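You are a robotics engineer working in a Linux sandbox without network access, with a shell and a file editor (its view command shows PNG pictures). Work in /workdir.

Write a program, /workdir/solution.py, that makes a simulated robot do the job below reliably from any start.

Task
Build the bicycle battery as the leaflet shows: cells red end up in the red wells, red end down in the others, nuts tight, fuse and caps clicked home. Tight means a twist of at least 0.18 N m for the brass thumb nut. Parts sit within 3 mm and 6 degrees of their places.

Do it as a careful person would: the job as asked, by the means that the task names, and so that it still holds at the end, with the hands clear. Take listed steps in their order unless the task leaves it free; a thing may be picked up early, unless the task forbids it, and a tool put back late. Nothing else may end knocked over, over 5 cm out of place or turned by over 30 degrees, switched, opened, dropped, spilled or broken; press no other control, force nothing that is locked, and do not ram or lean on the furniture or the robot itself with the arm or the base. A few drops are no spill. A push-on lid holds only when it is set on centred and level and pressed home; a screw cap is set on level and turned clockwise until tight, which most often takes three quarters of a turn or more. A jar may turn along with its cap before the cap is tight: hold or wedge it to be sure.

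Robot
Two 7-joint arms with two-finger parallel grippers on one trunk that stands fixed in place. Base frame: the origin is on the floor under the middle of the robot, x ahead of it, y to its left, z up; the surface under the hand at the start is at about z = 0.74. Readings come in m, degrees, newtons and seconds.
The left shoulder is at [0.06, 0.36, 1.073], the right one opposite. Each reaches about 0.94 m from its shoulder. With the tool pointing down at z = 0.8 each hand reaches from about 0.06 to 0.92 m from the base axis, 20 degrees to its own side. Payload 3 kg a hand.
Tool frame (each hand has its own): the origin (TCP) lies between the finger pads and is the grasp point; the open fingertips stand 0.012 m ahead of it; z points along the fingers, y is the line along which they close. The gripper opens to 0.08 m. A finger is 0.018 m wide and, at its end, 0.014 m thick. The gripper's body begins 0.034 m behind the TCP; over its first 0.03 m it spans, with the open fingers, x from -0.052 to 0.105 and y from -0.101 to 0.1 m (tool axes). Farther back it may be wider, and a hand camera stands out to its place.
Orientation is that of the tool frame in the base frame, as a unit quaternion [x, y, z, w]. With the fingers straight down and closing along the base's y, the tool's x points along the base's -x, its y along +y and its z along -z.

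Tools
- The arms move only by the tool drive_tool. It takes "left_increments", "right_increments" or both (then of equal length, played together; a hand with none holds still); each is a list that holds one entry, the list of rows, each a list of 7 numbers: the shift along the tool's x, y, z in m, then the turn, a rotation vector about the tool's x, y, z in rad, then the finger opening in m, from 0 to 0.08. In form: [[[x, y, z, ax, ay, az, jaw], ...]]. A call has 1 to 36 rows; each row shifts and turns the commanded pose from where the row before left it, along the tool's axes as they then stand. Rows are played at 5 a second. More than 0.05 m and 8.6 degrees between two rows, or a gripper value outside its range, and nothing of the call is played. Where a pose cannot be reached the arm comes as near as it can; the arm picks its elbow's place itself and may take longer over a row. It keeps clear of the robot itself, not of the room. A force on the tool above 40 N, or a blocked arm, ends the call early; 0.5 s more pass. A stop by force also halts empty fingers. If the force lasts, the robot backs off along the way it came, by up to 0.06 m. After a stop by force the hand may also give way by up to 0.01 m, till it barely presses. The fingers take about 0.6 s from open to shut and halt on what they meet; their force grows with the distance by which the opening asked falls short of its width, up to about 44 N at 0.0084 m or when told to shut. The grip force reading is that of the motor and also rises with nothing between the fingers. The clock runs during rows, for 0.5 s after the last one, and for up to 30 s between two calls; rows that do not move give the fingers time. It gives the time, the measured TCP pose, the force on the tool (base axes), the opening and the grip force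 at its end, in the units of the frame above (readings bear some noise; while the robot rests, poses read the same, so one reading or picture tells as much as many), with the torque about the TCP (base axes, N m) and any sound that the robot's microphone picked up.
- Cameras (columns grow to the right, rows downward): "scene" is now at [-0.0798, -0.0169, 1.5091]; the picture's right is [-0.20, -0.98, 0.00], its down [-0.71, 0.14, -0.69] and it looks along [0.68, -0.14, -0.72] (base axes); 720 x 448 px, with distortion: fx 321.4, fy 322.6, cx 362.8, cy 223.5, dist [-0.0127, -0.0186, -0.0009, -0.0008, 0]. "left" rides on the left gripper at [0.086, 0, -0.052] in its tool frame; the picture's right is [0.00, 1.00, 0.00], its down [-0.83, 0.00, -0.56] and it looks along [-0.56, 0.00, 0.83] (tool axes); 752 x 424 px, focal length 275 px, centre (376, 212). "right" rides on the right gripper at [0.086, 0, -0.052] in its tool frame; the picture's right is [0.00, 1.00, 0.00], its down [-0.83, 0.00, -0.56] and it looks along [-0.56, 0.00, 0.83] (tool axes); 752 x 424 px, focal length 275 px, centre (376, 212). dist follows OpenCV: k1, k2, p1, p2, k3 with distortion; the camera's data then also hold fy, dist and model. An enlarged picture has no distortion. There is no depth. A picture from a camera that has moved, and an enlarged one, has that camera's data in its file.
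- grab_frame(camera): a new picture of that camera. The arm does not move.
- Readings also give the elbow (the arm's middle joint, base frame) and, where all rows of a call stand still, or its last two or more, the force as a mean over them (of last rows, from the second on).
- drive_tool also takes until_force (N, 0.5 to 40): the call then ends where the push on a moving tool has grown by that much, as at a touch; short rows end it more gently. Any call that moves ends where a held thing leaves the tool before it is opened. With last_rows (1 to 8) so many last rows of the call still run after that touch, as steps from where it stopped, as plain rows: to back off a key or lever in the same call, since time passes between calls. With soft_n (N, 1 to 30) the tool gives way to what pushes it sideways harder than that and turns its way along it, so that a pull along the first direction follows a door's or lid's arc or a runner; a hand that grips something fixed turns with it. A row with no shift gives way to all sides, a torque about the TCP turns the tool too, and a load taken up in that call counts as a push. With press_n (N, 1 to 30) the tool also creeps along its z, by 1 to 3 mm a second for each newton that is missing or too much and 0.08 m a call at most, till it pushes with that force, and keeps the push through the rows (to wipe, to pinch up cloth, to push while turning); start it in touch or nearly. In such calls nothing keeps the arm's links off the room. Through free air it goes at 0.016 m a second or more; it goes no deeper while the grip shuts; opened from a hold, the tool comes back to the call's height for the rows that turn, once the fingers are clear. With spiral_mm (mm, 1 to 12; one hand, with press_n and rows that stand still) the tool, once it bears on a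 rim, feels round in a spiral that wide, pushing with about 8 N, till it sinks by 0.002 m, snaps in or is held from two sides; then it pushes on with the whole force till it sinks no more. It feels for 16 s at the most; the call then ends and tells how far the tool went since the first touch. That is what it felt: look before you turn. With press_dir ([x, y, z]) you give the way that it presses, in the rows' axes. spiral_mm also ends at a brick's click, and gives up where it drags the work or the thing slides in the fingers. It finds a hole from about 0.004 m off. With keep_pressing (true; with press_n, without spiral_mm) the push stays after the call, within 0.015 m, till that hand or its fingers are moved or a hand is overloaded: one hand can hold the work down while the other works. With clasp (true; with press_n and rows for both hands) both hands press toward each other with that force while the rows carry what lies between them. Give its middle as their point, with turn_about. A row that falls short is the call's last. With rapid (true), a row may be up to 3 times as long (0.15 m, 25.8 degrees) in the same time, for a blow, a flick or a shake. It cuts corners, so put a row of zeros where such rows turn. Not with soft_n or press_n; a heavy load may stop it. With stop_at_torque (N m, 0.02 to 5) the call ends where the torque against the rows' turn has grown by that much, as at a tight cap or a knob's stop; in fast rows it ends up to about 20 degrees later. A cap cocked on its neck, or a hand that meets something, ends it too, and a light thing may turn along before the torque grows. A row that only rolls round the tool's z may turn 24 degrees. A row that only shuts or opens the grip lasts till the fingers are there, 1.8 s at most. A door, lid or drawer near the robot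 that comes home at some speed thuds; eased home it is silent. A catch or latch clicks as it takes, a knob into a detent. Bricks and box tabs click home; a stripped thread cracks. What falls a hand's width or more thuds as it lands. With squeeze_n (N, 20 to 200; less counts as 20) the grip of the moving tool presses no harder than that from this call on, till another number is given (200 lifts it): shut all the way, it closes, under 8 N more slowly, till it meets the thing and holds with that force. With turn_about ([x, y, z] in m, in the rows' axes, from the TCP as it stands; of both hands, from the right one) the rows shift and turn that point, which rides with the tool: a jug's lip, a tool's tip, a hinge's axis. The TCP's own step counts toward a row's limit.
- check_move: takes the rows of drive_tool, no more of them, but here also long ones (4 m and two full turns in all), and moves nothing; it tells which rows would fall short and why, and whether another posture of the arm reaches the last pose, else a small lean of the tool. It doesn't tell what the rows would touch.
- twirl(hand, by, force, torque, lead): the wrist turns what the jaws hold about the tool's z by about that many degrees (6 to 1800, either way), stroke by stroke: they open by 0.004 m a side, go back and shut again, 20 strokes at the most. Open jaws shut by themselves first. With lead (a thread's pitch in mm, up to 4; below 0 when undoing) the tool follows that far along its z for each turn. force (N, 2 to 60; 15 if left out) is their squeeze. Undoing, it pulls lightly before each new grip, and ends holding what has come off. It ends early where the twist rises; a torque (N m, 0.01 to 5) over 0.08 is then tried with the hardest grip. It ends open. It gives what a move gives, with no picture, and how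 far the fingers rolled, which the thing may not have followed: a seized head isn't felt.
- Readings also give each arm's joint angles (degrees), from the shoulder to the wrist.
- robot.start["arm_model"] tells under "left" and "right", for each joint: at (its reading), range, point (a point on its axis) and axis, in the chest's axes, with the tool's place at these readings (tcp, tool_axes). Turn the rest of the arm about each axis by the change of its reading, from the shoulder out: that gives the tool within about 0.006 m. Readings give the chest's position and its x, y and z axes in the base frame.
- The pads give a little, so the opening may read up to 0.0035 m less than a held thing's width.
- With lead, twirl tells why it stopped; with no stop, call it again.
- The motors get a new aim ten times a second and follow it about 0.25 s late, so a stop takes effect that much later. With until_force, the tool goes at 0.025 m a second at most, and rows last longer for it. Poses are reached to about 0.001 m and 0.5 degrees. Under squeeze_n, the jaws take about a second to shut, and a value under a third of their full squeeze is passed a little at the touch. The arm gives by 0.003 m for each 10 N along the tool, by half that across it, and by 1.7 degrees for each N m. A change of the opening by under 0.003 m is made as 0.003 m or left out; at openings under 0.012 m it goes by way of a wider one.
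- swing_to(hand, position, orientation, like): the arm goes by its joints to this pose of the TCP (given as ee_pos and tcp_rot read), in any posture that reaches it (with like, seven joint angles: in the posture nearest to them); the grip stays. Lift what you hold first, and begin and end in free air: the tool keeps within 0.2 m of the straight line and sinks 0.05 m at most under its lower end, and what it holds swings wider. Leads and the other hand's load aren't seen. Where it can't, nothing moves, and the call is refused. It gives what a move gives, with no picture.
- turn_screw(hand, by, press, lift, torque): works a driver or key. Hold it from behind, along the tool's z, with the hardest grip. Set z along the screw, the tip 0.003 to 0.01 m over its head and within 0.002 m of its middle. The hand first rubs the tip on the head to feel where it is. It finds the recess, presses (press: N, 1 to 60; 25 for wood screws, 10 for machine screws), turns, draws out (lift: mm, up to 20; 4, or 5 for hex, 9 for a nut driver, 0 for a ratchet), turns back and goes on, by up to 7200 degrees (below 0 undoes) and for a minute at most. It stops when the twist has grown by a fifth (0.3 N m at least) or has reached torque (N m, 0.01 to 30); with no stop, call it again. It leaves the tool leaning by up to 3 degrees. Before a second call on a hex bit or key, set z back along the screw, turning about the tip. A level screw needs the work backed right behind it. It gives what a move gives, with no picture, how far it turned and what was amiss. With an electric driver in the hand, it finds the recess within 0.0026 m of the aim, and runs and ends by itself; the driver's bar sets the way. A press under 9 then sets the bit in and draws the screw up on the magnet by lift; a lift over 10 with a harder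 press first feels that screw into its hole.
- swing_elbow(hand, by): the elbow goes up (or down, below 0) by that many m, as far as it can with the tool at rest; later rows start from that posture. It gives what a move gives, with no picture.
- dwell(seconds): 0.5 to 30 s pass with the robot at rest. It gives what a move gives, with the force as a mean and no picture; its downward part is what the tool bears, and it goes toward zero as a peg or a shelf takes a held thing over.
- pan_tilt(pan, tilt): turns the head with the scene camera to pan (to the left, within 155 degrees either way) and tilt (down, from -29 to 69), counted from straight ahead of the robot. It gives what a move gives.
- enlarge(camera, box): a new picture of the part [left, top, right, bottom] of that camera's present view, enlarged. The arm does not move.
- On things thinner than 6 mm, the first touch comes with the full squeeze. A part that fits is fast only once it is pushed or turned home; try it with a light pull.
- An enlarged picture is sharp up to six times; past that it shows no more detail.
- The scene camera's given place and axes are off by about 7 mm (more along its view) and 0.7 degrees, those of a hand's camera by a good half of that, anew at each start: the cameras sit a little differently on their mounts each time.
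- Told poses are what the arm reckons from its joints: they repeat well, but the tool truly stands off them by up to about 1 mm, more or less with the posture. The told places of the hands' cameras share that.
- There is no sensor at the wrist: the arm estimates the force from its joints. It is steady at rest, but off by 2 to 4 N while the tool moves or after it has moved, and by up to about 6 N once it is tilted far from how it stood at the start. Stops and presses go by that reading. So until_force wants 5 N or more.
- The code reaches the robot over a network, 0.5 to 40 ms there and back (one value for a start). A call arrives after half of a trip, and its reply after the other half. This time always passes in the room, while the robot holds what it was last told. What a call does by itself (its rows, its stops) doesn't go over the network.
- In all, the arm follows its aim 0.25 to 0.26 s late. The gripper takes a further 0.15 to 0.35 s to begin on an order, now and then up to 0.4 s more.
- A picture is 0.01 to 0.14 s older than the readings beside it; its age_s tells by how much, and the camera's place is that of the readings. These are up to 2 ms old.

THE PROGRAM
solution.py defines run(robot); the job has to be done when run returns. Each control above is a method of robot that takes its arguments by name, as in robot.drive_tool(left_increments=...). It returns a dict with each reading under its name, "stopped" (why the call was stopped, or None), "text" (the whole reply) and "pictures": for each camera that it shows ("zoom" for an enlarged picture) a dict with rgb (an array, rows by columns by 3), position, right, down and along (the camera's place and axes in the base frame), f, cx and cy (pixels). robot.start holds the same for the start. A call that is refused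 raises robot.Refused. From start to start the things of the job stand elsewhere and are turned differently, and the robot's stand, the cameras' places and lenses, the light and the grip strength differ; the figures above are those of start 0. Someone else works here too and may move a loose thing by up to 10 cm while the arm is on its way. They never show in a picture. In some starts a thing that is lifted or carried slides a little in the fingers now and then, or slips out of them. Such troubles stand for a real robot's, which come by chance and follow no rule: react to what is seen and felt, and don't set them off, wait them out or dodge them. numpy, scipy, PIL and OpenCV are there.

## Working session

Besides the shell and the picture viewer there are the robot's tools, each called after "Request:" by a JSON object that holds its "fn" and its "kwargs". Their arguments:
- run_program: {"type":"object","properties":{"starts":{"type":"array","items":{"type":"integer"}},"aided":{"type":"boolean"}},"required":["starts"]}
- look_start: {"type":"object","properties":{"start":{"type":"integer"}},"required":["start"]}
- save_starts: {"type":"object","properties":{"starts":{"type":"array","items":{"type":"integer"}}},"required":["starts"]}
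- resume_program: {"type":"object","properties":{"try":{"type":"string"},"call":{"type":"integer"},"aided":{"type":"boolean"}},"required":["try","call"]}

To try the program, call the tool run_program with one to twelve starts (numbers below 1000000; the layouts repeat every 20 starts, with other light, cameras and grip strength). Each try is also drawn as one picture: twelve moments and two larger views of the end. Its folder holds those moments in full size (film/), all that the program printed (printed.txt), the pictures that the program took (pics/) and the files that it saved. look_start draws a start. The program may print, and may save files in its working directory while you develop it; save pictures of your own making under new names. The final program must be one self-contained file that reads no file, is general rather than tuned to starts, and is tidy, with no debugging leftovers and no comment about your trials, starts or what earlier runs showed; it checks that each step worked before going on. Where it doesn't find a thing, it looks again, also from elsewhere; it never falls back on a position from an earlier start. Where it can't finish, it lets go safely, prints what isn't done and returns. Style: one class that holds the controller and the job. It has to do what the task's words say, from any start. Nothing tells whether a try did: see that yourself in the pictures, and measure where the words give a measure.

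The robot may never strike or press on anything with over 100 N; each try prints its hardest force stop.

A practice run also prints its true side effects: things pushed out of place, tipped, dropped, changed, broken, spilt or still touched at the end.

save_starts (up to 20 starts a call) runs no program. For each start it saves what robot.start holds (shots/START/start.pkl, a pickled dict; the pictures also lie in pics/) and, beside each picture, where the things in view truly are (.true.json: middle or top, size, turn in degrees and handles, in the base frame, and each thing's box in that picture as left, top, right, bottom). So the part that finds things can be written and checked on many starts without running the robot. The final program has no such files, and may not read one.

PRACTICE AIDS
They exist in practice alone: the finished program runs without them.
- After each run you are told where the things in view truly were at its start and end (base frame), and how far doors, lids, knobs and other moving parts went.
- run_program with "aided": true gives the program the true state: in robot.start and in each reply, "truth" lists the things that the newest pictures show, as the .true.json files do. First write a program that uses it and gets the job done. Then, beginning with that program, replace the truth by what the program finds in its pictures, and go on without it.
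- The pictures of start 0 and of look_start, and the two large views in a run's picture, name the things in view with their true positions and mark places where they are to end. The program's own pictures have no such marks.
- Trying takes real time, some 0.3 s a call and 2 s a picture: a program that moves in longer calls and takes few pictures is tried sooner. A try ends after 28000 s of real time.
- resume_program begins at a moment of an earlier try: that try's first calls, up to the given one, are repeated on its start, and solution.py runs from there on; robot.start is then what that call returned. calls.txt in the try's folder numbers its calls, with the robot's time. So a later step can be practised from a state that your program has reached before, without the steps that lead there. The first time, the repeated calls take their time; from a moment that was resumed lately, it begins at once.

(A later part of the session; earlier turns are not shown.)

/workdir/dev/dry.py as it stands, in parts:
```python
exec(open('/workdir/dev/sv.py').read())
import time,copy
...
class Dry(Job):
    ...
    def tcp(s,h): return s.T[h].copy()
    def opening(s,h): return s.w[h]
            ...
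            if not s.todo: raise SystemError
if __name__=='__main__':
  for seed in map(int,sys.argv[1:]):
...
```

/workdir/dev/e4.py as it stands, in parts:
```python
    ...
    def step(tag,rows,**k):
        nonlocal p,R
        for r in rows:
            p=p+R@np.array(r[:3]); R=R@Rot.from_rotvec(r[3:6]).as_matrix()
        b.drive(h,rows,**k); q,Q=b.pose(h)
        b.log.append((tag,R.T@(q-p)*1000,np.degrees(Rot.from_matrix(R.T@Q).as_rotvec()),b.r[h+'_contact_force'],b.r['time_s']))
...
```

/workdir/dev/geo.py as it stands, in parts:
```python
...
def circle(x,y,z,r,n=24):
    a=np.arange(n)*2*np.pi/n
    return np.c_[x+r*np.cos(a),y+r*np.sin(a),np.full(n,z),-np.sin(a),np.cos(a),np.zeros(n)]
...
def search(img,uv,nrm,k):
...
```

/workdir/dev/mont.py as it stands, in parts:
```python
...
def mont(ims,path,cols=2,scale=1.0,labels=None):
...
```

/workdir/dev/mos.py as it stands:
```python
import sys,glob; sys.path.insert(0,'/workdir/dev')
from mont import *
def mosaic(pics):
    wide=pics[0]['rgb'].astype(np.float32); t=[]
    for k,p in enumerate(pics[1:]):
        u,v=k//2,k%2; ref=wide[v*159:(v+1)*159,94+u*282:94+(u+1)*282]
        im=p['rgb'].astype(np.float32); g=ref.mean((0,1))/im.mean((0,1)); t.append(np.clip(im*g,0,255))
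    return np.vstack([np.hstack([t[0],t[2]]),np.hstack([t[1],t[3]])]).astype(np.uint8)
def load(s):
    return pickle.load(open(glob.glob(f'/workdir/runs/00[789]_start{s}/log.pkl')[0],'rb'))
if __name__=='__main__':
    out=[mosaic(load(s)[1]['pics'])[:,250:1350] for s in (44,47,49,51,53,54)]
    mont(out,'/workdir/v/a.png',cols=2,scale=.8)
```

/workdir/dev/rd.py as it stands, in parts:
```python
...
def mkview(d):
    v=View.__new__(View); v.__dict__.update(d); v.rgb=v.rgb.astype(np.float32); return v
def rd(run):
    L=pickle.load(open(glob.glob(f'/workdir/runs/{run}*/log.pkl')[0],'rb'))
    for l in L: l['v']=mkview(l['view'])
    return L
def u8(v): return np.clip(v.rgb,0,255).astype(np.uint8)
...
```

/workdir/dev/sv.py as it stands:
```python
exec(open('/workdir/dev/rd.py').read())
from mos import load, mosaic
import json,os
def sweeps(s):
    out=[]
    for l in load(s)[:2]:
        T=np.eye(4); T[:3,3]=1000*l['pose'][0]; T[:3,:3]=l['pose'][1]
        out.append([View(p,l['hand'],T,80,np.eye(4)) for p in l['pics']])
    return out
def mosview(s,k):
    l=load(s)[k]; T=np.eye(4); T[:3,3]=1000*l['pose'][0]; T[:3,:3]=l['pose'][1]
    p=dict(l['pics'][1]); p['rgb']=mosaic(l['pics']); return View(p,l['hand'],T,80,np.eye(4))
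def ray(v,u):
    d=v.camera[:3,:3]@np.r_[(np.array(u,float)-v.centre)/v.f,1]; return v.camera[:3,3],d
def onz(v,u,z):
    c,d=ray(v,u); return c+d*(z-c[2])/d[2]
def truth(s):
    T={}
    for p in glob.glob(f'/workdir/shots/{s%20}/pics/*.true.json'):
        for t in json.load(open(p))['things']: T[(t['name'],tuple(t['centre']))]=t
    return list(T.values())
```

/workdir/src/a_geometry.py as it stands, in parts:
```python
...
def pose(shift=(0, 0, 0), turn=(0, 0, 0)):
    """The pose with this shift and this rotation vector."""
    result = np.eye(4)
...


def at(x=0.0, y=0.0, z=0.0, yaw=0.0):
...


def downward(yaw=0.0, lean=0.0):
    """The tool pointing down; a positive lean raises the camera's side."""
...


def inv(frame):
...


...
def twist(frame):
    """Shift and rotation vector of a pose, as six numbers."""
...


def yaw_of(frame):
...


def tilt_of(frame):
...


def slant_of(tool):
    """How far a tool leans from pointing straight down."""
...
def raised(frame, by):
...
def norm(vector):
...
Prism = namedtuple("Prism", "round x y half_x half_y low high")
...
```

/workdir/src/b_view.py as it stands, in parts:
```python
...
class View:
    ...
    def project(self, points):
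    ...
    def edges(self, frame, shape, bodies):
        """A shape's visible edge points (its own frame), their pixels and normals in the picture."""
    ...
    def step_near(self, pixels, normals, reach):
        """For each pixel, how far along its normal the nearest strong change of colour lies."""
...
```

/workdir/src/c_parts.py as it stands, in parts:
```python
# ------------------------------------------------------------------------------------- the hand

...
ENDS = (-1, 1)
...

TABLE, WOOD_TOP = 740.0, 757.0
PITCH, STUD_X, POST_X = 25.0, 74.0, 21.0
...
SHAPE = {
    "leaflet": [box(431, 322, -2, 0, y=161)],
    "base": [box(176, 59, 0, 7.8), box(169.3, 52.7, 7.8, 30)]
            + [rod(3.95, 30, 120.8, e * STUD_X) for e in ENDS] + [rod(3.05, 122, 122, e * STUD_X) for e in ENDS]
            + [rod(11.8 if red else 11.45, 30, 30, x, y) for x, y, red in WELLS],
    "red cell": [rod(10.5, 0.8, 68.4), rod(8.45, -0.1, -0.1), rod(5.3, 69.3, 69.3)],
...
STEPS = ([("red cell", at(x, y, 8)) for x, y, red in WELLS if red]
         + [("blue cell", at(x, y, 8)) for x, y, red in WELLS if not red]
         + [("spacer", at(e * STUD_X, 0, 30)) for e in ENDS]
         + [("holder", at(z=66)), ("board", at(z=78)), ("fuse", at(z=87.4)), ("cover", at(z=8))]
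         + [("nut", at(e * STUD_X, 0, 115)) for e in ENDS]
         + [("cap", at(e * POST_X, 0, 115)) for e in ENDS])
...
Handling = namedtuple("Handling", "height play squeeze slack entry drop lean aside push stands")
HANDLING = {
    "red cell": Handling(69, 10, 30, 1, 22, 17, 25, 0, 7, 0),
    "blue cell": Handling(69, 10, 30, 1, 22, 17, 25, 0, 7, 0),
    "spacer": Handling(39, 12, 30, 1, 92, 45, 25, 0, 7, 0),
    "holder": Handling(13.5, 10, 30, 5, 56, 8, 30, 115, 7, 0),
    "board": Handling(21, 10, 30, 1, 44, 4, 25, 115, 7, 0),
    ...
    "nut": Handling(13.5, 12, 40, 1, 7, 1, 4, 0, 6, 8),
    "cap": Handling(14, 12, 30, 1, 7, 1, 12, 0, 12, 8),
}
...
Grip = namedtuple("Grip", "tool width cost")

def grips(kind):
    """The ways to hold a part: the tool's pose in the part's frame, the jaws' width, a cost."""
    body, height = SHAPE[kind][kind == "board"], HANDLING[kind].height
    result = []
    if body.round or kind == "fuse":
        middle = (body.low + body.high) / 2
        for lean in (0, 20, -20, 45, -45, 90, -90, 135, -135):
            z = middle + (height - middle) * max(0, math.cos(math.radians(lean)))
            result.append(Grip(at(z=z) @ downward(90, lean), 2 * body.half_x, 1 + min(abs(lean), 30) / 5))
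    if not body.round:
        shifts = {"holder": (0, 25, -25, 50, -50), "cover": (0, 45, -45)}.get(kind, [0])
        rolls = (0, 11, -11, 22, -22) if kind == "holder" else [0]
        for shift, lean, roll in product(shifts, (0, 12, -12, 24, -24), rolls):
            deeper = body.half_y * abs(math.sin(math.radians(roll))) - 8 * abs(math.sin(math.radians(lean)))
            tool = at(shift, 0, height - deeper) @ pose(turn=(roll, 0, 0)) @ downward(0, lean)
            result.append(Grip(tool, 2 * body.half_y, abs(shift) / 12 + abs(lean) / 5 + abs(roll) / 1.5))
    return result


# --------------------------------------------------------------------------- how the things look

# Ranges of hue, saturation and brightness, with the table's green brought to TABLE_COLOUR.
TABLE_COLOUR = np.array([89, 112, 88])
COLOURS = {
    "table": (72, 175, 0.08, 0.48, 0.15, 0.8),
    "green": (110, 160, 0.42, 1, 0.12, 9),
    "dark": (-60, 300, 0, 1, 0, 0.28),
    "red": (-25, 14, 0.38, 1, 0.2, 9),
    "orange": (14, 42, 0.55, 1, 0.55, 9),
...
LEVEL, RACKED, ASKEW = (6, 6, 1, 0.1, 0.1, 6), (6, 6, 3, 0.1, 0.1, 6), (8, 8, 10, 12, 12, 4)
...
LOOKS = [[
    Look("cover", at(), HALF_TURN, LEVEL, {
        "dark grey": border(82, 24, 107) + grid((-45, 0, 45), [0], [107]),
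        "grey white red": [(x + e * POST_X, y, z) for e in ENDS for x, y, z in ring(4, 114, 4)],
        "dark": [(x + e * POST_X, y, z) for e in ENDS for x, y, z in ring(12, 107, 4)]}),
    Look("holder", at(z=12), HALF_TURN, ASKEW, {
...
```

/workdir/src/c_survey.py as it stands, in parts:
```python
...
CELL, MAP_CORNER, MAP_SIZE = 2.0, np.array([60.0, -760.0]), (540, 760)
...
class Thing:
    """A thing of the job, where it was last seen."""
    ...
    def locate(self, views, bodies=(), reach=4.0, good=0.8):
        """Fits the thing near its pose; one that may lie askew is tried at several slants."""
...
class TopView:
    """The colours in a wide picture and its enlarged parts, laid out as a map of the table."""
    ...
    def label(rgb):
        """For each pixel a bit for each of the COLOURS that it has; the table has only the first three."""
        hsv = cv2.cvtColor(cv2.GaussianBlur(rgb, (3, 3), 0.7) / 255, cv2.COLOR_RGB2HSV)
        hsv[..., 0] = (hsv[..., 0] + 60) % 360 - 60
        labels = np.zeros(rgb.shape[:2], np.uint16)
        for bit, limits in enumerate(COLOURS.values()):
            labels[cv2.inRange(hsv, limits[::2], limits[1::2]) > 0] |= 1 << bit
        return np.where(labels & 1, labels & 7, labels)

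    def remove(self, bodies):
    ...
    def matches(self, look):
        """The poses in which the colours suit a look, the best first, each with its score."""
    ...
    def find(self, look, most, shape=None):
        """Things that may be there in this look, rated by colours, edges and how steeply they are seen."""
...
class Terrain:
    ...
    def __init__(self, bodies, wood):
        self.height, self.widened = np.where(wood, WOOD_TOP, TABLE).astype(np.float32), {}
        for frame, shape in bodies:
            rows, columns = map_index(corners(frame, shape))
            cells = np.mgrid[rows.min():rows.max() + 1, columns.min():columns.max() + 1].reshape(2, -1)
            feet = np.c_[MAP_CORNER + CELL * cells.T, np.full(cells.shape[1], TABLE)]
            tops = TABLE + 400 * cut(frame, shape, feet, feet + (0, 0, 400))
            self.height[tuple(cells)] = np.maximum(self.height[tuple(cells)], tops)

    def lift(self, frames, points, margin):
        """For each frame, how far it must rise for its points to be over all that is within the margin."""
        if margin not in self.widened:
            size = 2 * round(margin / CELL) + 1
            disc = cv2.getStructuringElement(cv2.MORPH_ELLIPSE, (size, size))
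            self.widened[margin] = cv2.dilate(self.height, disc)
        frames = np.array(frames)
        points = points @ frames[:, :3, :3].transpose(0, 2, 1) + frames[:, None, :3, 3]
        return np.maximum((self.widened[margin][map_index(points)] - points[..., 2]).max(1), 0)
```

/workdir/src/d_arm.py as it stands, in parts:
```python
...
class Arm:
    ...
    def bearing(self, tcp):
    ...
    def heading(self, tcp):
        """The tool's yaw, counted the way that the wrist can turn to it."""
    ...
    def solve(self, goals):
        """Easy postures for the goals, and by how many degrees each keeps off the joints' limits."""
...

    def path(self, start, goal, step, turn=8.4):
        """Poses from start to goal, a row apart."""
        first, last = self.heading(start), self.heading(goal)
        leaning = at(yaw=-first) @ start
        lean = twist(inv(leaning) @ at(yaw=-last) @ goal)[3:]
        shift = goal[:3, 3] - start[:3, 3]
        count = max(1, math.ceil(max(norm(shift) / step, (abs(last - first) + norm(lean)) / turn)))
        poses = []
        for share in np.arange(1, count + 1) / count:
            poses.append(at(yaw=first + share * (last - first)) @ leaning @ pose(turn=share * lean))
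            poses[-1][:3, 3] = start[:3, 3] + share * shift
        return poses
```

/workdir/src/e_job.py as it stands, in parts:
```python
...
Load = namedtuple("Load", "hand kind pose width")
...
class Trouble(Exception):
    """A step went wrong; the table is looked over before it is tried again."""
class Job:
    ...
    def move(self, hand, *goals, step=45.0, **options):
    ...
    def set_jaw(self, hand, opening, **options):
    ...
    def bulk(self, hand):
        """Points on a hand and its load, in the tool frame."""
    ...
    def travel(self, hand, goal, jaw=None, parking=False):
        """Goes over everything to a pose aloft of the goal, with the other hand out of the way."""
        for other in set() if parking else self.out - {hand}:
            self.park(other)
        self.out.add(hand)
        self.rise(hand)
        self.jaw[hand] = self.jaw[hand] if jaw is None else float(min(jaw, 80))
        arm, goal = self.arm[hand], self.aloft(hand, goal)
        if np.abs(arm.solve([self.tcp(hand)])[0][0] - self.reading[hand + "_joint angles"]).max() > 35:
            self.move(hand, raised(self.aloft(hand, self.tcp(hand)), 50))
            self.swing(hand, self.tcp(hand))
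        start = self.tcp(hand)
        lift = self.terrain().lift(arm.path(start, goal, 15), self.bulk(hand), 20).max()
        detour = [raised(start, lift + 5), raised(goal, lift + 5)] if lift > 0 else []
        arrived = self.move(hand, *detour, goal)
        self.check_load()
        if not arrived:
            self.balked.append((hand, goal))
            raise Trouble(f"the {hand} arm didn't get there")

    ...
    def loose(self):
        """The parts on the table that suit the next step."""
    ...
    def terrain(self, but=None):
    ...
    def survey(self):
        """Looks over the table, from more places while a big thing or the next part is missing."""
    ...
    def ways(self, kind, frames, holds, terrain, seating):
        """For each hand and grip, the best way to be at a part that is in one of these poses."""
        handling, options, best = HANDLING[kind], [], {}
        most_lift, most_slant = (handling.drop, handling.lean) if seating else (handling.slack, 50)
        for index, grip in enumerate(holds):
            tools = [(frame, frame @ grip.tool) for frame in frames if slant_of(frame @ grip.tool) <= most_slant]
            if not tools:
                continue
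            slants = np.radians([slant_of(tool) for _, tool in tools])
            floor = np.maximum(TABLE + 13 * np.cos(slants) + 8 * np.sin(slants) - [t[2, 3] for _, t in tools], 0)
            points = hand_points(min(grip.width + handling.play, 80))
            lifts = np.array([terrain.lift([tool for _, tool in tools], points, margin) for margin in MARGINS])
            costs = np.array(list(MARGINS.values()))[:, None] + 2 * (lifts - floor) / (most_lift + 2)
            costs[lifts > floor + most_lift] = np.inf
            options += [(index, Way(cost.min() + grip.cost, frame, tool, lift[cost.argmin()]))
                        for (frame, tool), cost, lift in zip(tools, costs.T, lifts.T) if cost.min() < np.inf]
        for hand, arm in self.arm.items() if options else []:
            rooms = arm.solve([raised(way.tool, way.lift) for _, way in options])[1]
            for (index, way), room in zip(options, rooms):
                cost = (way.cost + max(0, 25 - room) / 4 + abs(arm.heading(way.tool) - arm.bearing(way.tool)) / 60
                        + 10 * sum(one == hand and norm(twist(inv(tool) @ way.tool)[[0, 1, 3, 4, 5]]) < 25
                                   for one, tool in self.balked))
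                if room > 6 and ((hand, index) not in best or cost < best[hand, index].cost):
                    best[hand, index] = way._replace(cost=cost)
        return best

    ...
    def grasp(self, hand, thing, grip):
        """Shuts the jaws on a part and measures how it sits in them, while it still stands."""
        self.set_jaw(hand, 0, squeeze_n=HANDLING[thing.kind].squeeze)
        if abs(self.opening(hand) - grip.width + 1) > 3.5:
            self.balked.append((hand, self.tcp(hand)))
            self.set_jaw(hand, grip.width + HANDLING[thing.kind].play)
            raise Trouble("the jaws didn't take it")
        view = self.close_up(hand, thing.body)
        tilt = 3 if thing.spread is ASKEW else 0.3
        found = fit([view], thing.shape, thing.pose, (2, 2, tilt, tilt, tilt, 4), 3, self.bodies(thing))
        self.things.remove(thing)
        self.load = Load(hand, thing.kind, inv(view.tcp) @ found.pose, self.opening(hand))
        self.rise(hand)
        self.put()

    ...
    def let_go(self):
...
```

View /workdir/v/a.png

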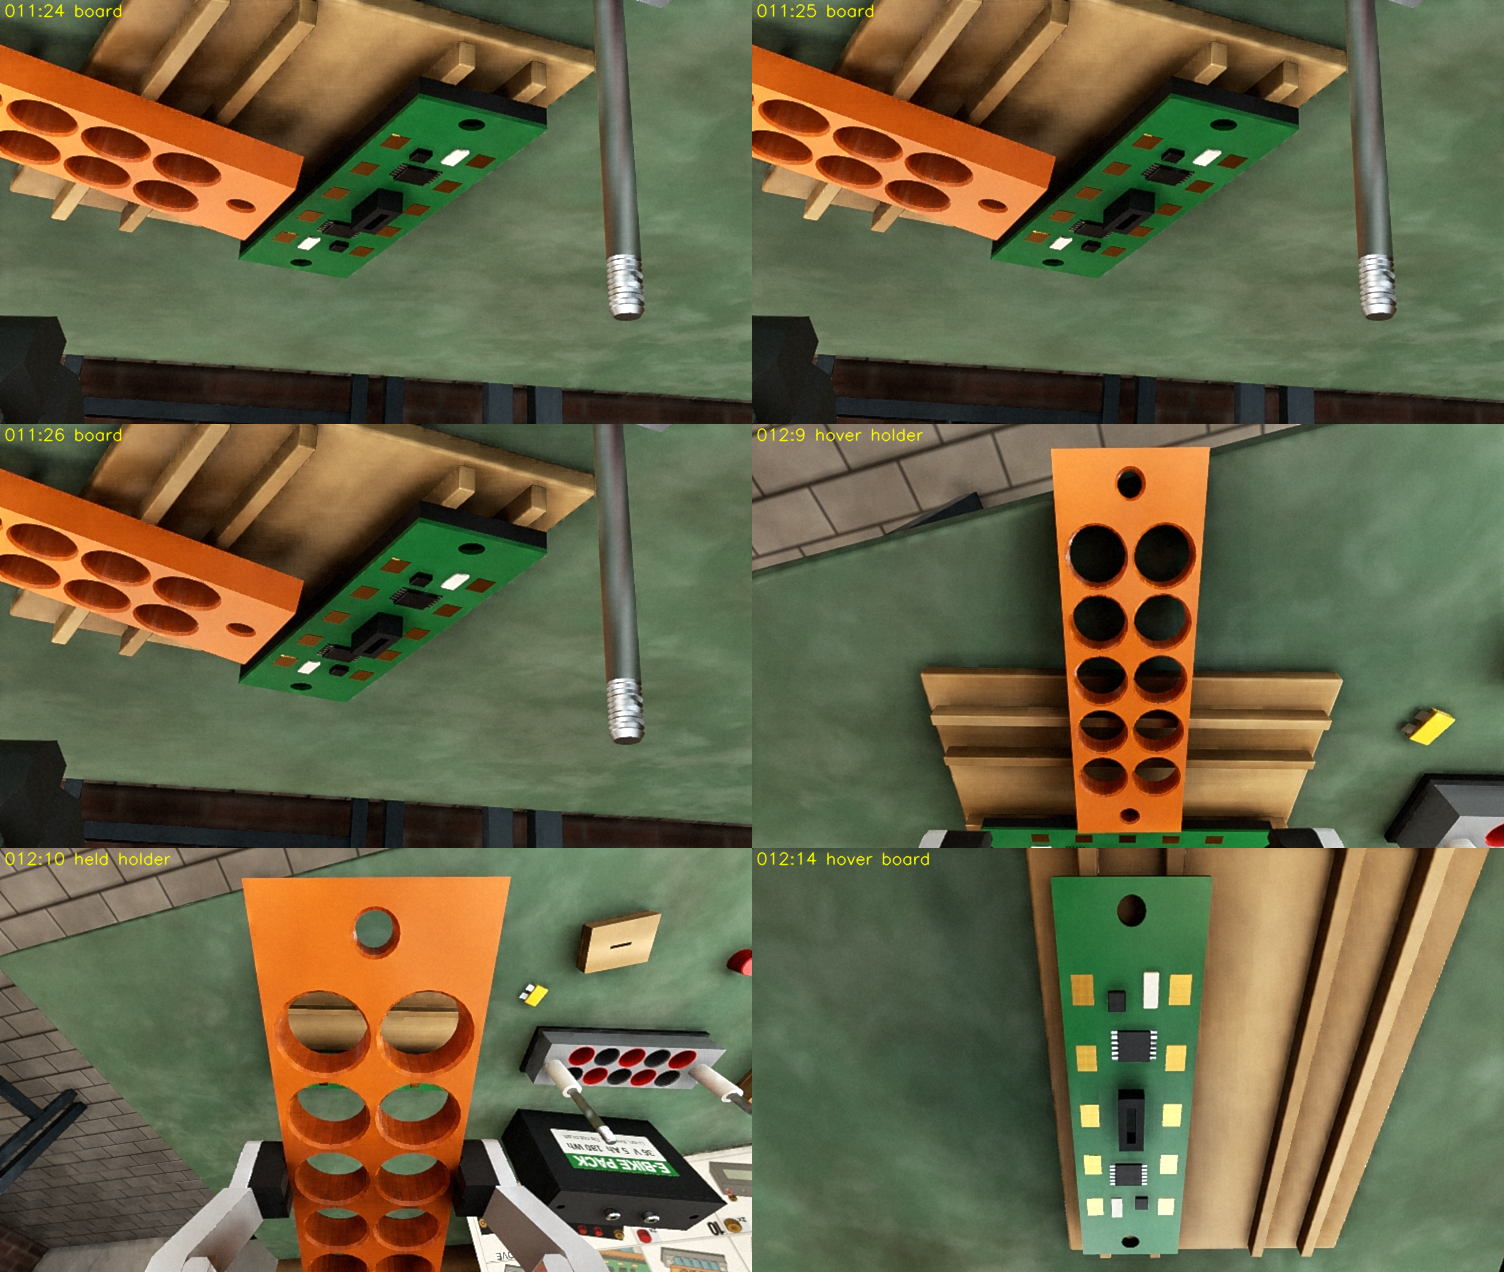

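```bash
cd /workdir; cat > /tmp/t.py <<'E'
exec(open('/workdir/dev/sv.py').read())
ims=[];lab=[]
for s in (50,53,57,49,40,56):
    th=pickle.load(open(f'/tmp/dry{s}.pkl','rb'))[0]
    c=np.mean([p[:3,3] for k,p,q in th if 'cell' in k],0)+(0,0,50)
    v=mosview(s,0); u=np.clip(v.project(c).astype(int),0,[1500,840]); im=np.pad(u8(v),((200,200),(200,200),(0,0)))
    ims.append(im[u[1]+50:u[1]+350,u[0]+20:u[0]+380]); lab.append(s)
    top=TopView(sweeps(s)[0]); look=LOOKS[1][1]
    o=[]
    for (sc,g),t in zip(top.matches(look),top.find(look,3)):
        o.append((round(sc,2),round(t.quality,2),round(t.locate(top.views[1:]).support,2)))
    print(s,o)
mont(ims,'/workdir/v/a.png',cols=3,labels=lab,scale=1.4)
E
python3 /tmp/t.py
```

```text
50 [(0.41, 0.31, 0.51), (0.38, 0.34, 0.56), (0.31, 0.43, 0.77), (0.29, 0.54, 0.56)]
53 [(0.64, 0.66, 0.83), (0.58, 0.61, 0.8), (0.52, 0.43, 0.62), (0.47, 0.54, 0.77), (0.45, 0.44, 0.67)]
57 [(0.64, 0.7, 0.9), (0.44, 0.55, 0.84), (0.4, 0.47, 0.76), (0.39, 0.51, 0.86), (0.36, 0.55, 0.92)]
49 [(0.68, 0.56, 0.71), (0.63, 0.67, 0.85), (0.57, 0.5, 0.68), (0.56, 0.67, 0.9), (0.47, 0.46, 0.69), (0.23, 0.29, 0.0)]
40 [(0.89, 0.79, 0.88), (0.87, 0.81, 0.9), (0.67, 0.52, 0.65), (0.67, 0.53, 0.67), (0.46, 0.33, 0.53)]
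56 [(0.74, 0.55, 0.65), (0.74, 0.72, 0.84), (0.66, 0.74, 0.9), (0.63, 0.57, 0.76), (0.58, 0.5, 0.67), (0.25, 0.28, 0.0)]
```

View /workdir/v/a.png

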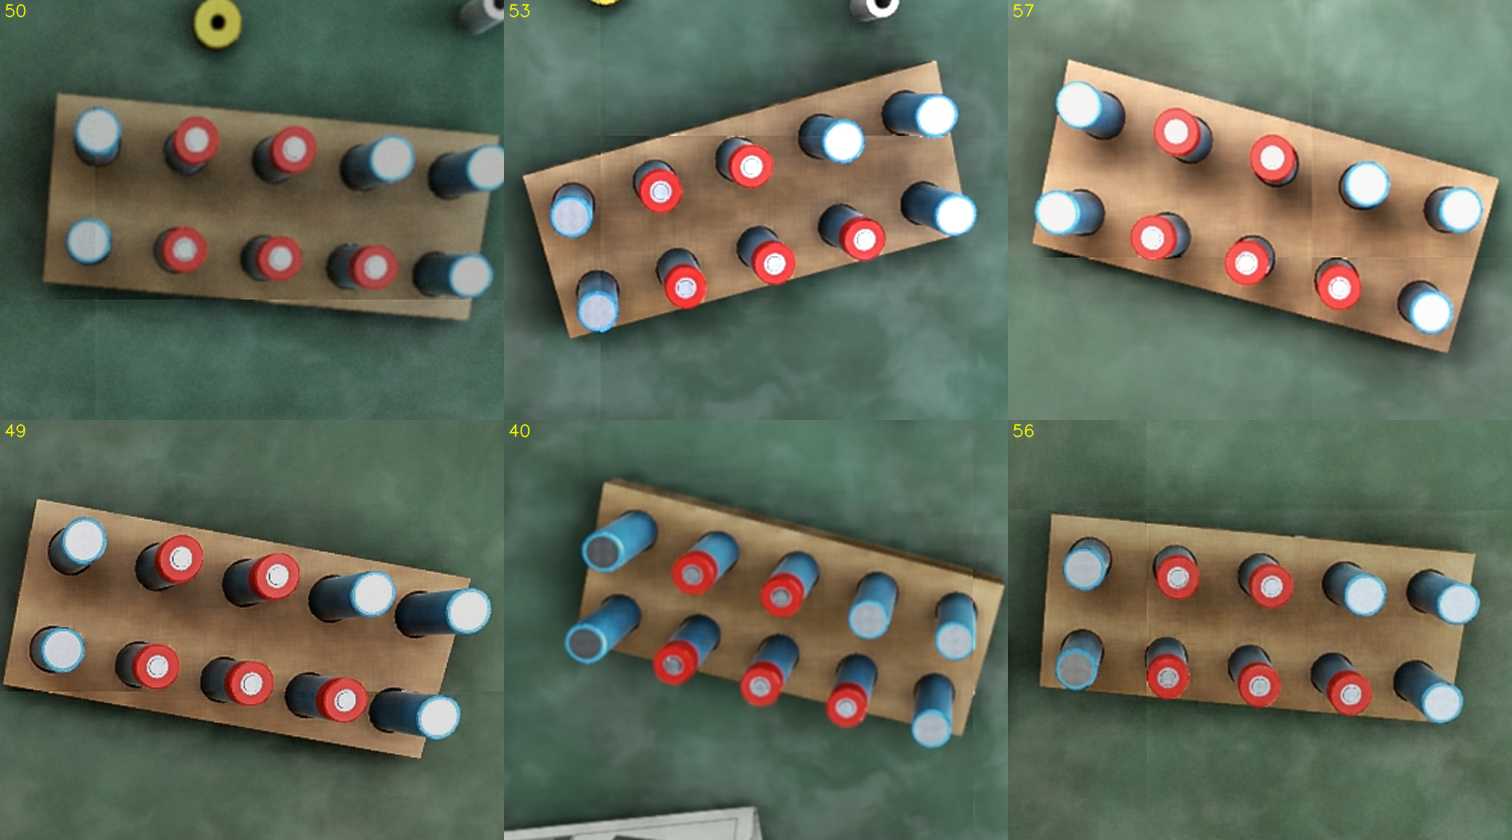

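```bash
cd /workdir; python3 - <<'E'
def sub(p,a,b):
    s=open(p).read(); assert s.count(a)==1,(p,a,s.count(a)); open(p,'w').write(s.replace(a,b))
S='src/c_survey.py'; P='src/c_parts.py'; J='src/e_job.py'
sub(S,'''        """For each pixel a bit for each of the COLOURS that it has; the table has only the first three."""''',
'''        """For each pixel a bit for each of the COLOURS that it has. The vivid ones are widened a little."""''')
sub(S,'''        for bit, limits in enumerate(COLOURS.values()):
            labels[cv2.inRange(hsv, limits[::2], limits[1::2]) > 0] |= 1 << bit
        return np.where(labels & 1, labels & 7, labels)
''','''        for bit, (name, limits) in enumerate(COLOURS.items()):
            shown = cv2.inRange(hsv, limits[::2], limits[1::2])
            if name not in ("table", "green", "dark"):
                shown[labels & 1 > 0] = 0
            if name == "blue":
                shown = cv2.dilate(shown, np.ones((3, 3)))
            labels[shown > 0] |= 1 << bit
        return labels
''')
sub(S,'The vivid ones are widened a little.','Blue comes in thin rings and is widened.')
sub(S,'''        self.height, self.widened = np.where(wood, WOOD_TOP, TABLE).astype(np.float32), {}''','''        self.height, self.wood, self.widened = np.full(MAP_SIZE, TABLE, np.float32), wood, {}''')
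sub(S,'''            self.widened[margin] = cv2.dilate(self.height, disc)''','''            wood = np.float32(self.wood * (WOOD_TOP if margin > 2 else TRAY_TOP))
            self.widened[margin] = cv2.dilate(np.maximum(self.height, wood), disc)''')
sub(P,'TABLE, WOOD_TOP = 740.0, 757.0','TABLE, TRAY_TOP, WOOD_TOP = 740.0, 745.5, 757.0')
s=open(P).read(); a=s.index('def grips(kind)'); b=s.index('# ------------------------------------------------------------------'+'--------- how the things look')
s=s[:a]+'''def grips(kind):
    """The ways to hold a part: the tool's pose in the part's frame, the jaws' width, a cost."""
    body, height = SHAPE[kind][kind == "board"], HANDLING[kind].height
    result = []
    if body.round or kind == "fuse":
        middle = (body.low + body.high) / 2
        for lean in (0, 20, -20, 45, -45, 90, -90, 135, -135):
            z = middle + (height - middle) * max(0, math.cos(math.radians(lean)))
            result.append(Grip(at(z=z) @ downward(90, lean), 2 * body.half_x, 1 + min(abs(lean), 30) / 5))
    if kind == "fuse":
        for turn, lean, face in product((0, 22, -22, 68, -68, 90), (70, 90, 110), ENDS):
            tool = at(z=10) @ pose(turn=(0, turn, 0)) @ downward(90, face * lean)
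            result.append(Grip(tool, 19 if turn in (0, 90) else 24, 8 if turn == 0 else 10 if turn == 90 else 14))
    if not body.round:
        shifts = {"holder": (0, 25, -25, 50, -50), "cover": (0, 45, -45)}.get(kind, [0])
        rolls = (0, 11, -11, 22, -22) if kind == "holder" else [0]
        for shift, lean, roll in product(shifts, (0, 12, -12, 24, -24), rolls):
            deeper = body.half_y * abs(math.sin(math.radians(roll))) - 8 * abs(math.sin(math.radians(lean)))
            tool = at(shift, 0, height - deeper) @ pose(turn=(roll, 0, 0)) @ downward(0, lean)
            result.append(Grip(tool, 2 * body.half_y, abs(shift) / 12 + abs(lean) / 5 + abs(roll) / 1.5))
            if kind == "board":
                result.append(Grip(at(z=1.5, yaw=90) @ tool, 2 * body.half_x, 3 + abs(lean) / 5))
    return result


'''+s[b:]
open(P,'w').write(s)
sub(P,'"cap": Handling(14, 12, 30, 1, 7, 1, 12, 0, 12, 8)','"cap": Handling(14, 12, 30, 1, 7, 1, 25, 0, 12, 8)')
sub(J,'''            rooms = arm.solve([raised(way.tool, way.lift) for _, way in options])[1]
''','''            tools = [raised(way.tool, lift) for _, way in options for lift in (way.lift, 965 - way.tool[2, 3])]
            rooms = arm.solve(tools)[1].reshape(-1, 2).min(1)
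''')
sub(J,'''[[0, 1, 3, 4, 5]]) < 25''','''[[0, 1, 3, 4, 5]]) < 20''')
sub(J,'''        start = self.tcp(hand)
        lift = self.terrain().lift(arm.path(start, goal, 15), self.bulk(hand), 20).max()
        detour = [raised(start, lift + 5), raised(goal, lift + 5)] if lift > 0 else []
        arrived = self.move(hand, *detour, goal)
''','''        stops = [self.tcp(hand), goal]
        if arm.solve(arm.path(*stops, 45))[1].min() < 3:
            stops[1:1] = [arm.drawn_in(stop) for stop in stops]
        path = [frame for leg in zip(stops, stops[1:]) for frame in arm.path(*leg, 15)]
        lift = self.terrain().lift(path, self.bulk(hand), 20).max()
        stops = [raised(stop, lift + 5) for stop in stops] + [goal] if lift > 0 else stops[1:]
        arrived = self.move(hand, *stops)
''')
sub('src/d_arm.py','''    def path(self''','''    def drawn_in(self, tcp):
        """The same attitude of the tool, at a distance from the shoulder at which the arm moves freely."""
        out = tcp[:2, 3] - self.shoulder[:2]
        return at(*(out * (560 / norm(out) - 1))) @ tcp

    def path(self''')
sub(J,'''        if abs(self.opening(hand) - grip.width + 1) > 3.5:''','''        if not 0.7 * grip.width - 1 < self.opening(hand) < grip.width + 3:''')
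E
export OMP_NUM_THREADS=1 NEW=1; python3 dev/dry.py 40 41 42 43 44 45 46 47 48 49 25 33 > /tmp/d1 2>&1 & python3 dev/dry.py 50 51 52 53 54 55 56 57 58 59 35 37 > /tmp/d2 2>&1; wait; cat /tmp/d1 /tmp/d2 | grep -v "is built" | sed -E 's/ (re|bl|sp):[lr]0>0\+[0-9]+c[0-3]//g; s/ (nu|ca|co):[lr]0>0\+0c[0-3]//g; s/ (red|cap|nut|spa)[7-9][0-9]//g'
```

```text
40 identify 14s missing {'blue cell': 1} lea64 boa95 cov82 hol80 blu84 blu81 blu62 blu60 fus90 nut67
   skip blue cell
40 40s sim 476s calls 248  re:r20>20+16c3 re:r20>20+16c4 bl:l0>0+14c7 bl:l20>20+16c3 ho:r9>0+6c2 bo:r2>0+0c1 fu:r20>REST[565. 219.] fu:l45>45+4c1
41 identify 11s missing {} lea82 boa98 hol76 cov70 blu84 blu80 blu76 blu69 blu63 fus92
41 34s sim 487s calls 248  ho:r9>0+0c4 bo:r0>0+0c1 fu:r45>45+4c6 ca:l20>20+0c3
42 identify 10s missing {} lea73 boa95 hol87 cov78 blu83 blu72 blu70 blu67 blu65 fus99
42 36s sim 502s calls 258  ho:r8>0+8c3 bo:r1>0+0c0 fu:r0>REST[406.  99.] fu:r45>45+4c4
43 identify 10s missing {} lea72 boa90 cov83 hol79 blu87 blu82 blu71 blu71 blu63 fus87
43 31s sim 490s calls 248  ho:l0>0+0c4 bo:l0>0+0c1 fu:l45>45+4c5
44 identify 11s missing {} lea74 boa99 hol89 cov47 blu82 blu79 blu74 blu73 blu60 fus89
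   CANT holder no hand can take it [array([ 450., -385.,  740.])]
44 44s sim 476s calls 246  bo:r1>0+0c0 fu:r0>REST[406.  41.] fu:r45>45+4c3
45 identify 12s missing {} lea75 boa98 hol89 cov72 blu89 blu89 blu82 blu74 blu69 nut100 fus51
45 33s sim 467s calls 247  re:l0>0+14c5 bl:l20>20+16c6 sp:l20>20+24c4 ho:l19>0+0c4 bo:r1>0+0c1 fu:r1>0+0c0
46 identify 10s missing {} lea76 boa98 hol82 cov67 blu70 blu67 blu65 blu62 blu60 nut100 fus84
46 26s sim 471s calls 247  sp:l0>0+22c4 ho:l1>0+8c2 bo:l9>0+0c0 fu:l1>0+0c0 ca:r20>20+0c3
47 identify 8s missing {'nut': 1, 'cap': 1} lea77 boa94 cov90 hol81 blu83 blu77 blu77 blu72 blu68 fus86
   UNREACH fuse right [ 479.45 -120.95  899.95] 20 23
   UNREACH fuse right [ 445.98 -140.02  885.51] 0 10
   UNREACH fuse right [ 445.98 -140.02  880.24] 7 10
   skip nut
   skip cap
47 26s sim 467s calls 233  ho:l0>0+0c4 bo:r14>0+0c0 fu:r20>REST[ 453. -133.] fu:l45>45+4c2 ca:l20>20+0c3
48 identify 8s missing {'holder': 1} lea64 boa98 cov55 blu81 blu70 blu69 blu69 blu66 fus93
   skip holder
48 27s sim 478s calls 247  bl:l0>0+14c5 sp:l0>0+22c6 bo:l6>0+0c1 fu:l0>REST[473. 290.] fu:l45>45+4c1
49 identify 8s missing {} lea79 boa98 hol86 cov76 blu84 blu76 blu61 blu59 blu57 nut100 fus91
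49 23s sim 488s calls 247  ho:l7>0+0c4 bo:r26>0+0c1 fu:r45>45+4c4
25 identify 8s missing {'cover': 1} lea46 boa97 hol75 blu79 blu79 blu76 blu74 blu61 fus97
   skip cover
25 22s sim 442s calls 236  re:l0>0+14c4 bl:l20>20+16c6 sp:l20>20+24c4 ho:l4>0+0c4 bo:r1>0+0c0 fu:r0>0+0c1
33 identify 11s missing {} lea74 boa94 hol82 cov72 blu75 blu73 blu66 blu65 blu64 nut100 fus92
33 31s sim 479s calls 247  ho:l6>0+0c4 bo:r18>0+0c1 fu:r45>45+4c2
50 identify 15s missing {} lea79 boa94 hol77 cov70 blu80 blu53 blu52 blu47 blu42 fus89 nut68
50 40s sim 500s calls 257  ho:r8>0+6c2 bo:r1>0+0c0 fu:r20>REST[399. 131.] fu:r45>45+4c4
51 identify 11s missing {} lea71 hol93 boa88 cov65 blu83 blu78 blu76 blu69 blu68 fus97
51 40s sim 539s calls 271  re:r20>20+0c1 re:r20>20+0c1 re:r20>20+16c3 re:l0>REST[442.  44.] re:l0>REST[442.  44.] bl:l20>20+16c3 bl:l20>20+16c3 bl:l20>20+16c11 ho:r8>0+7c3 bo:r28>0+0c1 fu:r0>0+0c0
52 identify 10s missing {} lea82 boa99 hol85 cov69 blu85 blu79 blu74 blu72 blu67 fus94
52 37s sim 495s calls 257  ho:r13>12+4c4 bo:r0>0+0c1 fu:r20>REST[525. 185.] fu:r45>45+4c3
53 identify 10s missing {} lea73 boa89 hol81 cov73 blu78 blu71 blu66 blu51 blu49 fus92
53 38s sim 496s calls 257  ho:l6>0+0c4 bo:r18>0+0c1 fu:r20>REST[395. 196.] fu:r45>45+4c2
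54 identify 12s missing {'cap': 1} lea74 boa99 cov81 hol72 blu79 blu76 blu67 blu66 blu61 fus99
   skip cap
54 32s sim 443s calls 232  ho:r33>0+7c2 bo:r0>0+0c1 fu:r1>0+0c1 ca:l20>20+0c3
55 identify 12s missing {} lea76 boa99 hol83 cov77 blu75 blu70 blu67 blu65 blu64 nut100 fus91 cap51
55 34s sim 462s calls 247  ho:l3>0+0c3 bo:r1>0+0c1 fu:r1>0+0c1
56 identify 9s missing {} lea81 boa89 cov82 hol80 blu86 blu79 blu69 blu60 blu59 fus92
56 25s sim 474s calls 247  ho:r2>0+0c4 bo:r3>0+0c1 fu:r45>45+4c2
57 identify 8s missing {'board': 1} lea67 hol85 cov74 blu77 blu76 blu75 blu70 blu51 fus96
   skip board
57 27s sim 476s calls 248  ho:r1>0+0c4 fu:r0>REST[421. 191.] fu:l45>45+4c2 ca:r20>20+0c3
58 identify 8s missing {'fuse': 1} lea50 boa98 hol84 cov68 blu77 blu73 blu71 blu69 blu68
   skip fuse
58 26s sim 480s calls 244  re:l0>0+14c5 re:l20>20+0c1 re:l20>20+16c3 re:l20>20+14c3 bl:r20>20+16c2 bl:r20>20+16c3 bl:r20>20+16c5 bl:l0>REST[492.  74.] ho:r31>24+5c1 bo:r0>0+0c0
59 identify 8s missing {} lea75 hol88 boa81 cov72 blu94 blu86 blu84 blu72 blu72 fus93
59 27s sim 532s calls 269  ho:l2>0+0c4 bo:r2>0+0c1 fu:r20>REST[369. 256.] fu:l45>45+4c3 nu:r45>REST[382.  64.] ca:r20>20+0c3
35 identify 7s missing {} lea43 hol88 boa87 cov42 blu77 blu70 blu70 red67 blu66 blu57 fus91 cap54
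35 26s sim 473s calls 248  ho:l8>0+0c3 bo:r1>0+0c0 fu:r1>0+0c1
37 identify 11s missing {} lea59 hol85 cov83 boa68 blu80 blu76 blu64 blu62 blu54 fus95
37 37s sim 501s calls 259  sp:l0>0+22c4 ho:r1>0+0c4 bo:r7>0+0c1 fu:r0>REST[442. 189.] fu:l45>45+4c2 ca:r20>20+0c3
```

```bash
cd /workdir; cat > dev/ed.py <<'E'
def sub(p,a,b):
    s=open(p).read(); assert s.count(a)==1,(p,a,s.count(a)); open(p,'w').write(s.replace(a,b))
def meth(name,new,p='/workdir/src/e_job.py'):
    """replace a whole method"""
    import re
    s=open(p).read(); m=re.search(r'^    def '+name+r'\(.*?(?=^    def |^    # ---|^    @|^\S|\Z)',s,re.S|re.M); assert m,name
    tail=m.group(0)[len(m.group(0).rstrip('\n')):]
    open(p,'w').write(s[:m.start()]+(new.strip('\n')+tail if new else '')+s[m.end():])
G='/workdir/src/a_geometry.py'; V='/workdir/src/b_view.py'; S='/workdir/src/c_survey.py'; P='/workdir/src/c_parts.py'; J='/workdir/src/e_job.py'; A='/workdir/src/d_arm.py'
E
python3 - <<'E'
exec(open('/workdir/dev/ed.py').read())
meth('screw_down','''
    def roll(self, hand, centre, end, step, **options):
        """Rolls the upright tool over a point to a heading."""
        start = self.arm[hand].heading(self.tcp(hand))
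        headings = np.linspace(start, end, math.ceil(abs(end - start) / step) + 1)
        return self.play(hand, [at(*centre) @ downward(heading) for heading in [*headings, end]], **options)

    def screw_down(self, hand):
        """Turns the held nut down its stud, stroke by stroke, till it is tight."""
        arm, centre = self.arm[hand], self.tcp(hand)[:3, 3]
        middle = arm.heading(at(*centre, arm.bearing(self.tcp(hand)) + 45))
        first, last = middle + 143, middle - 143
        for stroke in range(10):
            centre[2] = max(self.tcp(hand)[2, 3] - 1.2, 868)
            done = self.roll(hand, centre, last, 12, stop_at_torque=0.25)
            if not done:
                break
            centre[2] = self.tcp(hand)[2, 3]
            load = self.load
            self.let_go()
            self.roll(hand, centre, first, 23.9)
            self.set_jaw(hand, 0)
            self.load = load
''')
meth('search_seats','''
    def search_seats(self):
        raise Trouble("it is not found")
''')
E
cat > dev/log.py <<'E'


import pickle, sys, time, traceback
np.set_printoptions(precision=2, suppress=True, linewidth=220)
LOG={'views':[],'fits':[],'states':[]}; CALLS=[0]; QUIET=[False]
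_fit=fit
def fit(views,shape,guess,spread,reach,bodies=(),axes=np.eye(4),mount_spread=None):
    r=_fit(views,shape,guess,spread,reach,bodies,axes,mount_spread)
    if not QUIET[0]:
        f=sys._getframe(1)
        while f.f_code.co_name in('locate','<listcomp>','<genexpr>'): f=f.f_back
        LOG['fits'].append(dict(tag=f.f_code.co_name,views=[v.n for v in views],shape=[tuple(p) for p in shape],guess=guess,pose=r.pose,support=r.support,count=r.count,spread=tuple(spread),reach=reach,axes=axes,mount=views[0].mount,bodies=[(a,[tuple(p) for p in b]) for a,b in bodies]))
        d=twist(inv(guess)@r.pose)
        print(f"      fit#{len(LOG['fits'])-1} {f.f_code.co_name} v{views[-1].n} s={r.support:.2f} n={r.count} d={r.pose[:3,3]-guess[:3,3]} r={d[3:]}")
    return r
class Counting:
    def __init__(s,r): s.r=r; s.start=r.start; s.Refused=r.Refused
    def __getattr__(s,n):
        def call(**k):
            CALLS[0]+=1
            try: return getattr(s.r,n)(**k)
            except s.Refused as e: print('   REFUSED',n,e); raise
        return call
KEEP=('mount','calibrated','out','base','wood','free','doubts','jaw')
class Dev(Job):
    def p(s,*a): print(f"[{s.reading['time_s']:.0f}s c{CALLS[0]}]",*a)
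    def picture(s,hand,window=None):
        v=super().picture(hand,window); v.n=len(LOG['views']); d=dict(v.__dict__)
        d['rgb']=cv2.imencode('.jpg',v.rgb.astype(np.uint8),[cv2.IMWRITE_JPEG_QUALITY,96,cv2.IMWRITE_JPEG_SAMPLING_FACTOR,cv2.IMWRITE_JPEG_SAMPLING_FACTOR_444])[1]; d['call']=CALLS[0]; d['tag']=sys._getframe(2).f_code.co_name
        LOG['views'].append(d); return v
    def note(s,reply):
        super().note(reply)
        t=[l for l in reply['text'].split('\n') if l and not l.startswith(('left_','right_','chest','head','time_s','right joints','left joints','stopped in row'))]
        if t: print('      >>',[l[:200] for l in t])
    def play(s,h,poses,**k):
        ok=super().play(h,poses,**k); f=sys._getframe(1)
        while f.f_code.co_name in('move','roll','set_jaw'): f=f.f_back
        if not ok or k: print(f"      play c{CALLS[0]} {f.f_code.co_name} {h} ok={ok} {k} z={s.tcp(h)[2,3]:.1f} err={s.tcp(h)[:3,3]-poses[-1][:3,3]} rot={twist(inv(poses[-1])@s.tcp(h))[3:]} F={s.reading[h+'_contact_force']} T={s.reading[h+'_ft_torque']} jaw={s.opening(h):.1f} {str(s.reading['stopped'])[:90]}")
        return ok
    def swing(s,h,g):
        q=s.reading[h+'_joint angles']; super().swing(h,g); s.p('   swing',h,q,'->',s.reading[h+'_joint angles'])
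    def identify(s):
        QUIET[0]=True; t=time.process_time()
        try: m=super().identify()
        finally: QUIET[0]=False
        s.p(f'identify {time.process_time()-t:.0f}s missing',dict(+m),'base',None if s.base is None else (s.base[:2,3],round(yaw_of(s.base),1)))
        print('      '+' '.join(f"{t.kind[:3]}{t.quality*100:.0f}({t.middle[0]:.0f},{t.middle[1]:.0f})" for t in s.things)); s.snap('identify'); return m
    def calibrate(s):
        super().calibrate(); s.p('calibrated',{h:twist(m) for h,m in s.mount.items()}); s.snap('calibrated')
    def grasp(s,h,thing,grip):
        s.p('GRASP',thing.kind,h,'at',thing.middle,'tilt %.0f slant %.0f'%(tilt_of(thing.pose),slant_of(s.tcp(h))),'grip',twist(grip.tool)[:3],'q',np.round(s.reading[h+'_joint angles'])); super().grasp(h,thing,grip)
    def insert(s,way,step):
        s.p('INSERT',step[0],step[1][:2,3],'cost %.1f lift %.1f slant %.0f'%(way.cost,way.lift,slant_of(way.tool)),'held',(s.load.pose@at(z=HANDLING[step[0]].height))[:3,3]); super().insert(way,step)
    def set_down(s,*a):
        s.p('SET DOWN',s.load.kind); super().set_down(*a); s.snap('set down')
    def confirm(s,h,step):
        super().confirm(h,step); s.p('DONE',step[0],len(s.built),'base',s.base[:2,3],round(yaw_of(s.base),1)); s.snap('done '+step[0])
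    def snap(s,tag):
        st={k:getattr(s,k) for k in KEEP}; st.update(things=[(t.kind,t.pose,t.spread is ASKEW) for t in s.things],built=[[x is b for x in STEPS].index(True) for b in s.built],load=s.load and tuple(s.load))
        import zlib
        LOG['states'].append((CALLS[0],tag,zlib.compress(pickle.dumps(st))))
    def restore(s,blob):
        import zlib,base64
        st=pickle.loads(zlib.decompress(base64.b64decode(blob)))
        for k in KEEP: setattr(s,k,st[k])
        s.things=[Thing(k,p,ASKEW if a else LEVEL) for k,p,a in st['things']]; s.built=[STEPS[i] for i in st['built']]; s.todo=[x for i,x in enumerate(STEPS) if i not in st['built']]
        s.load=st['load'] and Load(*st['load'])
        first=[True]; survey=s.survey
        def skip():
            if first[0] and s.loose(): first[0]=False
            else: survey()
        s.survey=skip
STATE=None; EXPERIMENT=None
def run(robot):
    j=Dev(Counting(robot)); t=time.time()
    if STATE: j.restore(STATE)
    try: EXPERIMENT(j) if EXPERIMENT else j.run()
    except Exception: traceback.print_exc(file=sys.stdout)
    finally: pickle.dump(LOG,open('log.pkl','wb')); j.p('END real %.0fs cpu %.0fs'%(time.time()-t,time.process_time()))
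E
cat > dev/lg.py <<'E'
exec(open('/workdir/dev/sv.py').read())
import zlib,base64
class Run:
    def __init__(s,run):
        s.dir=glob.glob(f'/workdir/runs/{run}*')[0]; L=pickle.load(open(s.dir+'/log.pkl','rb')); s.views,s.fits,s.states=L['views'],L['fits'],L['states']
        for f in s.fits: f['shape']=[Prism(*p) for p in f['shape']]; f['bodies']=[(a,[Prism(*p) for p in b]) for a,b in f['bodies']]
    def view(s,n,mount=None):
        d=dict(s.views[n]); d['rgb']=cv2.imdecode(d['rgb'],1); v=mkview(d)
        if mount is not None: v.mount=mount
        return v
    def fv(s,k): return [s.view(n,s.fits[k]['mount']) for n in s.fits[k]['views']]
    def draw(s,k):
        f=s.fits[k]; v=s.fv(k)[-1]; im=u8(v); _,px,n=v.edges(f['pose'],f['shape'],f['bodies'])
        if len(px):
            off,ok=v.step_near(px,n,3)
            for u,g in zip(px,ok&(abs(off)<1.5)): cv2.circle(im,tuple(np.round(u*16).astype(int)),18,(0,255,255) if g else (255,0,255),-1,cv2.LINE_AA,4)
        return im
    def show(s,items,cols=2,scale=1):
        mont([u8(s.view(int(k[1:]))) if str(k)[0]=='v' else s.draw(int(k)) for k in items],'/workdir/v/a.png',cols=cols,scale=scale,labels=[k if str(k)[0]=='v' else f"#{k} {s.fits[int(k)]['tag']} {s.fits[int(k)]['support']:.2f}" for k in items])
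    def state(s,call): return [b for c,t,b in s.states if c==call][-1]
if __name__=='__main__' and len(sys.argv)>2 and sys.argv[0].endswith('lg.py'):
    R=Run(sys.argv[1])
    if sys.argv[2]=='state': open('/tmp/state.py','w').write('\nSTATE=%r\n'%base64.b64encode(R.state(int(sys.argv[3]))))
    else: it=sys.argv[2:]; R.show(it,2 if len(it)<=6 else 3,1 if len(it)<=6 else .68)
E
./mk dev/log.py
```

```text
(no output)
```

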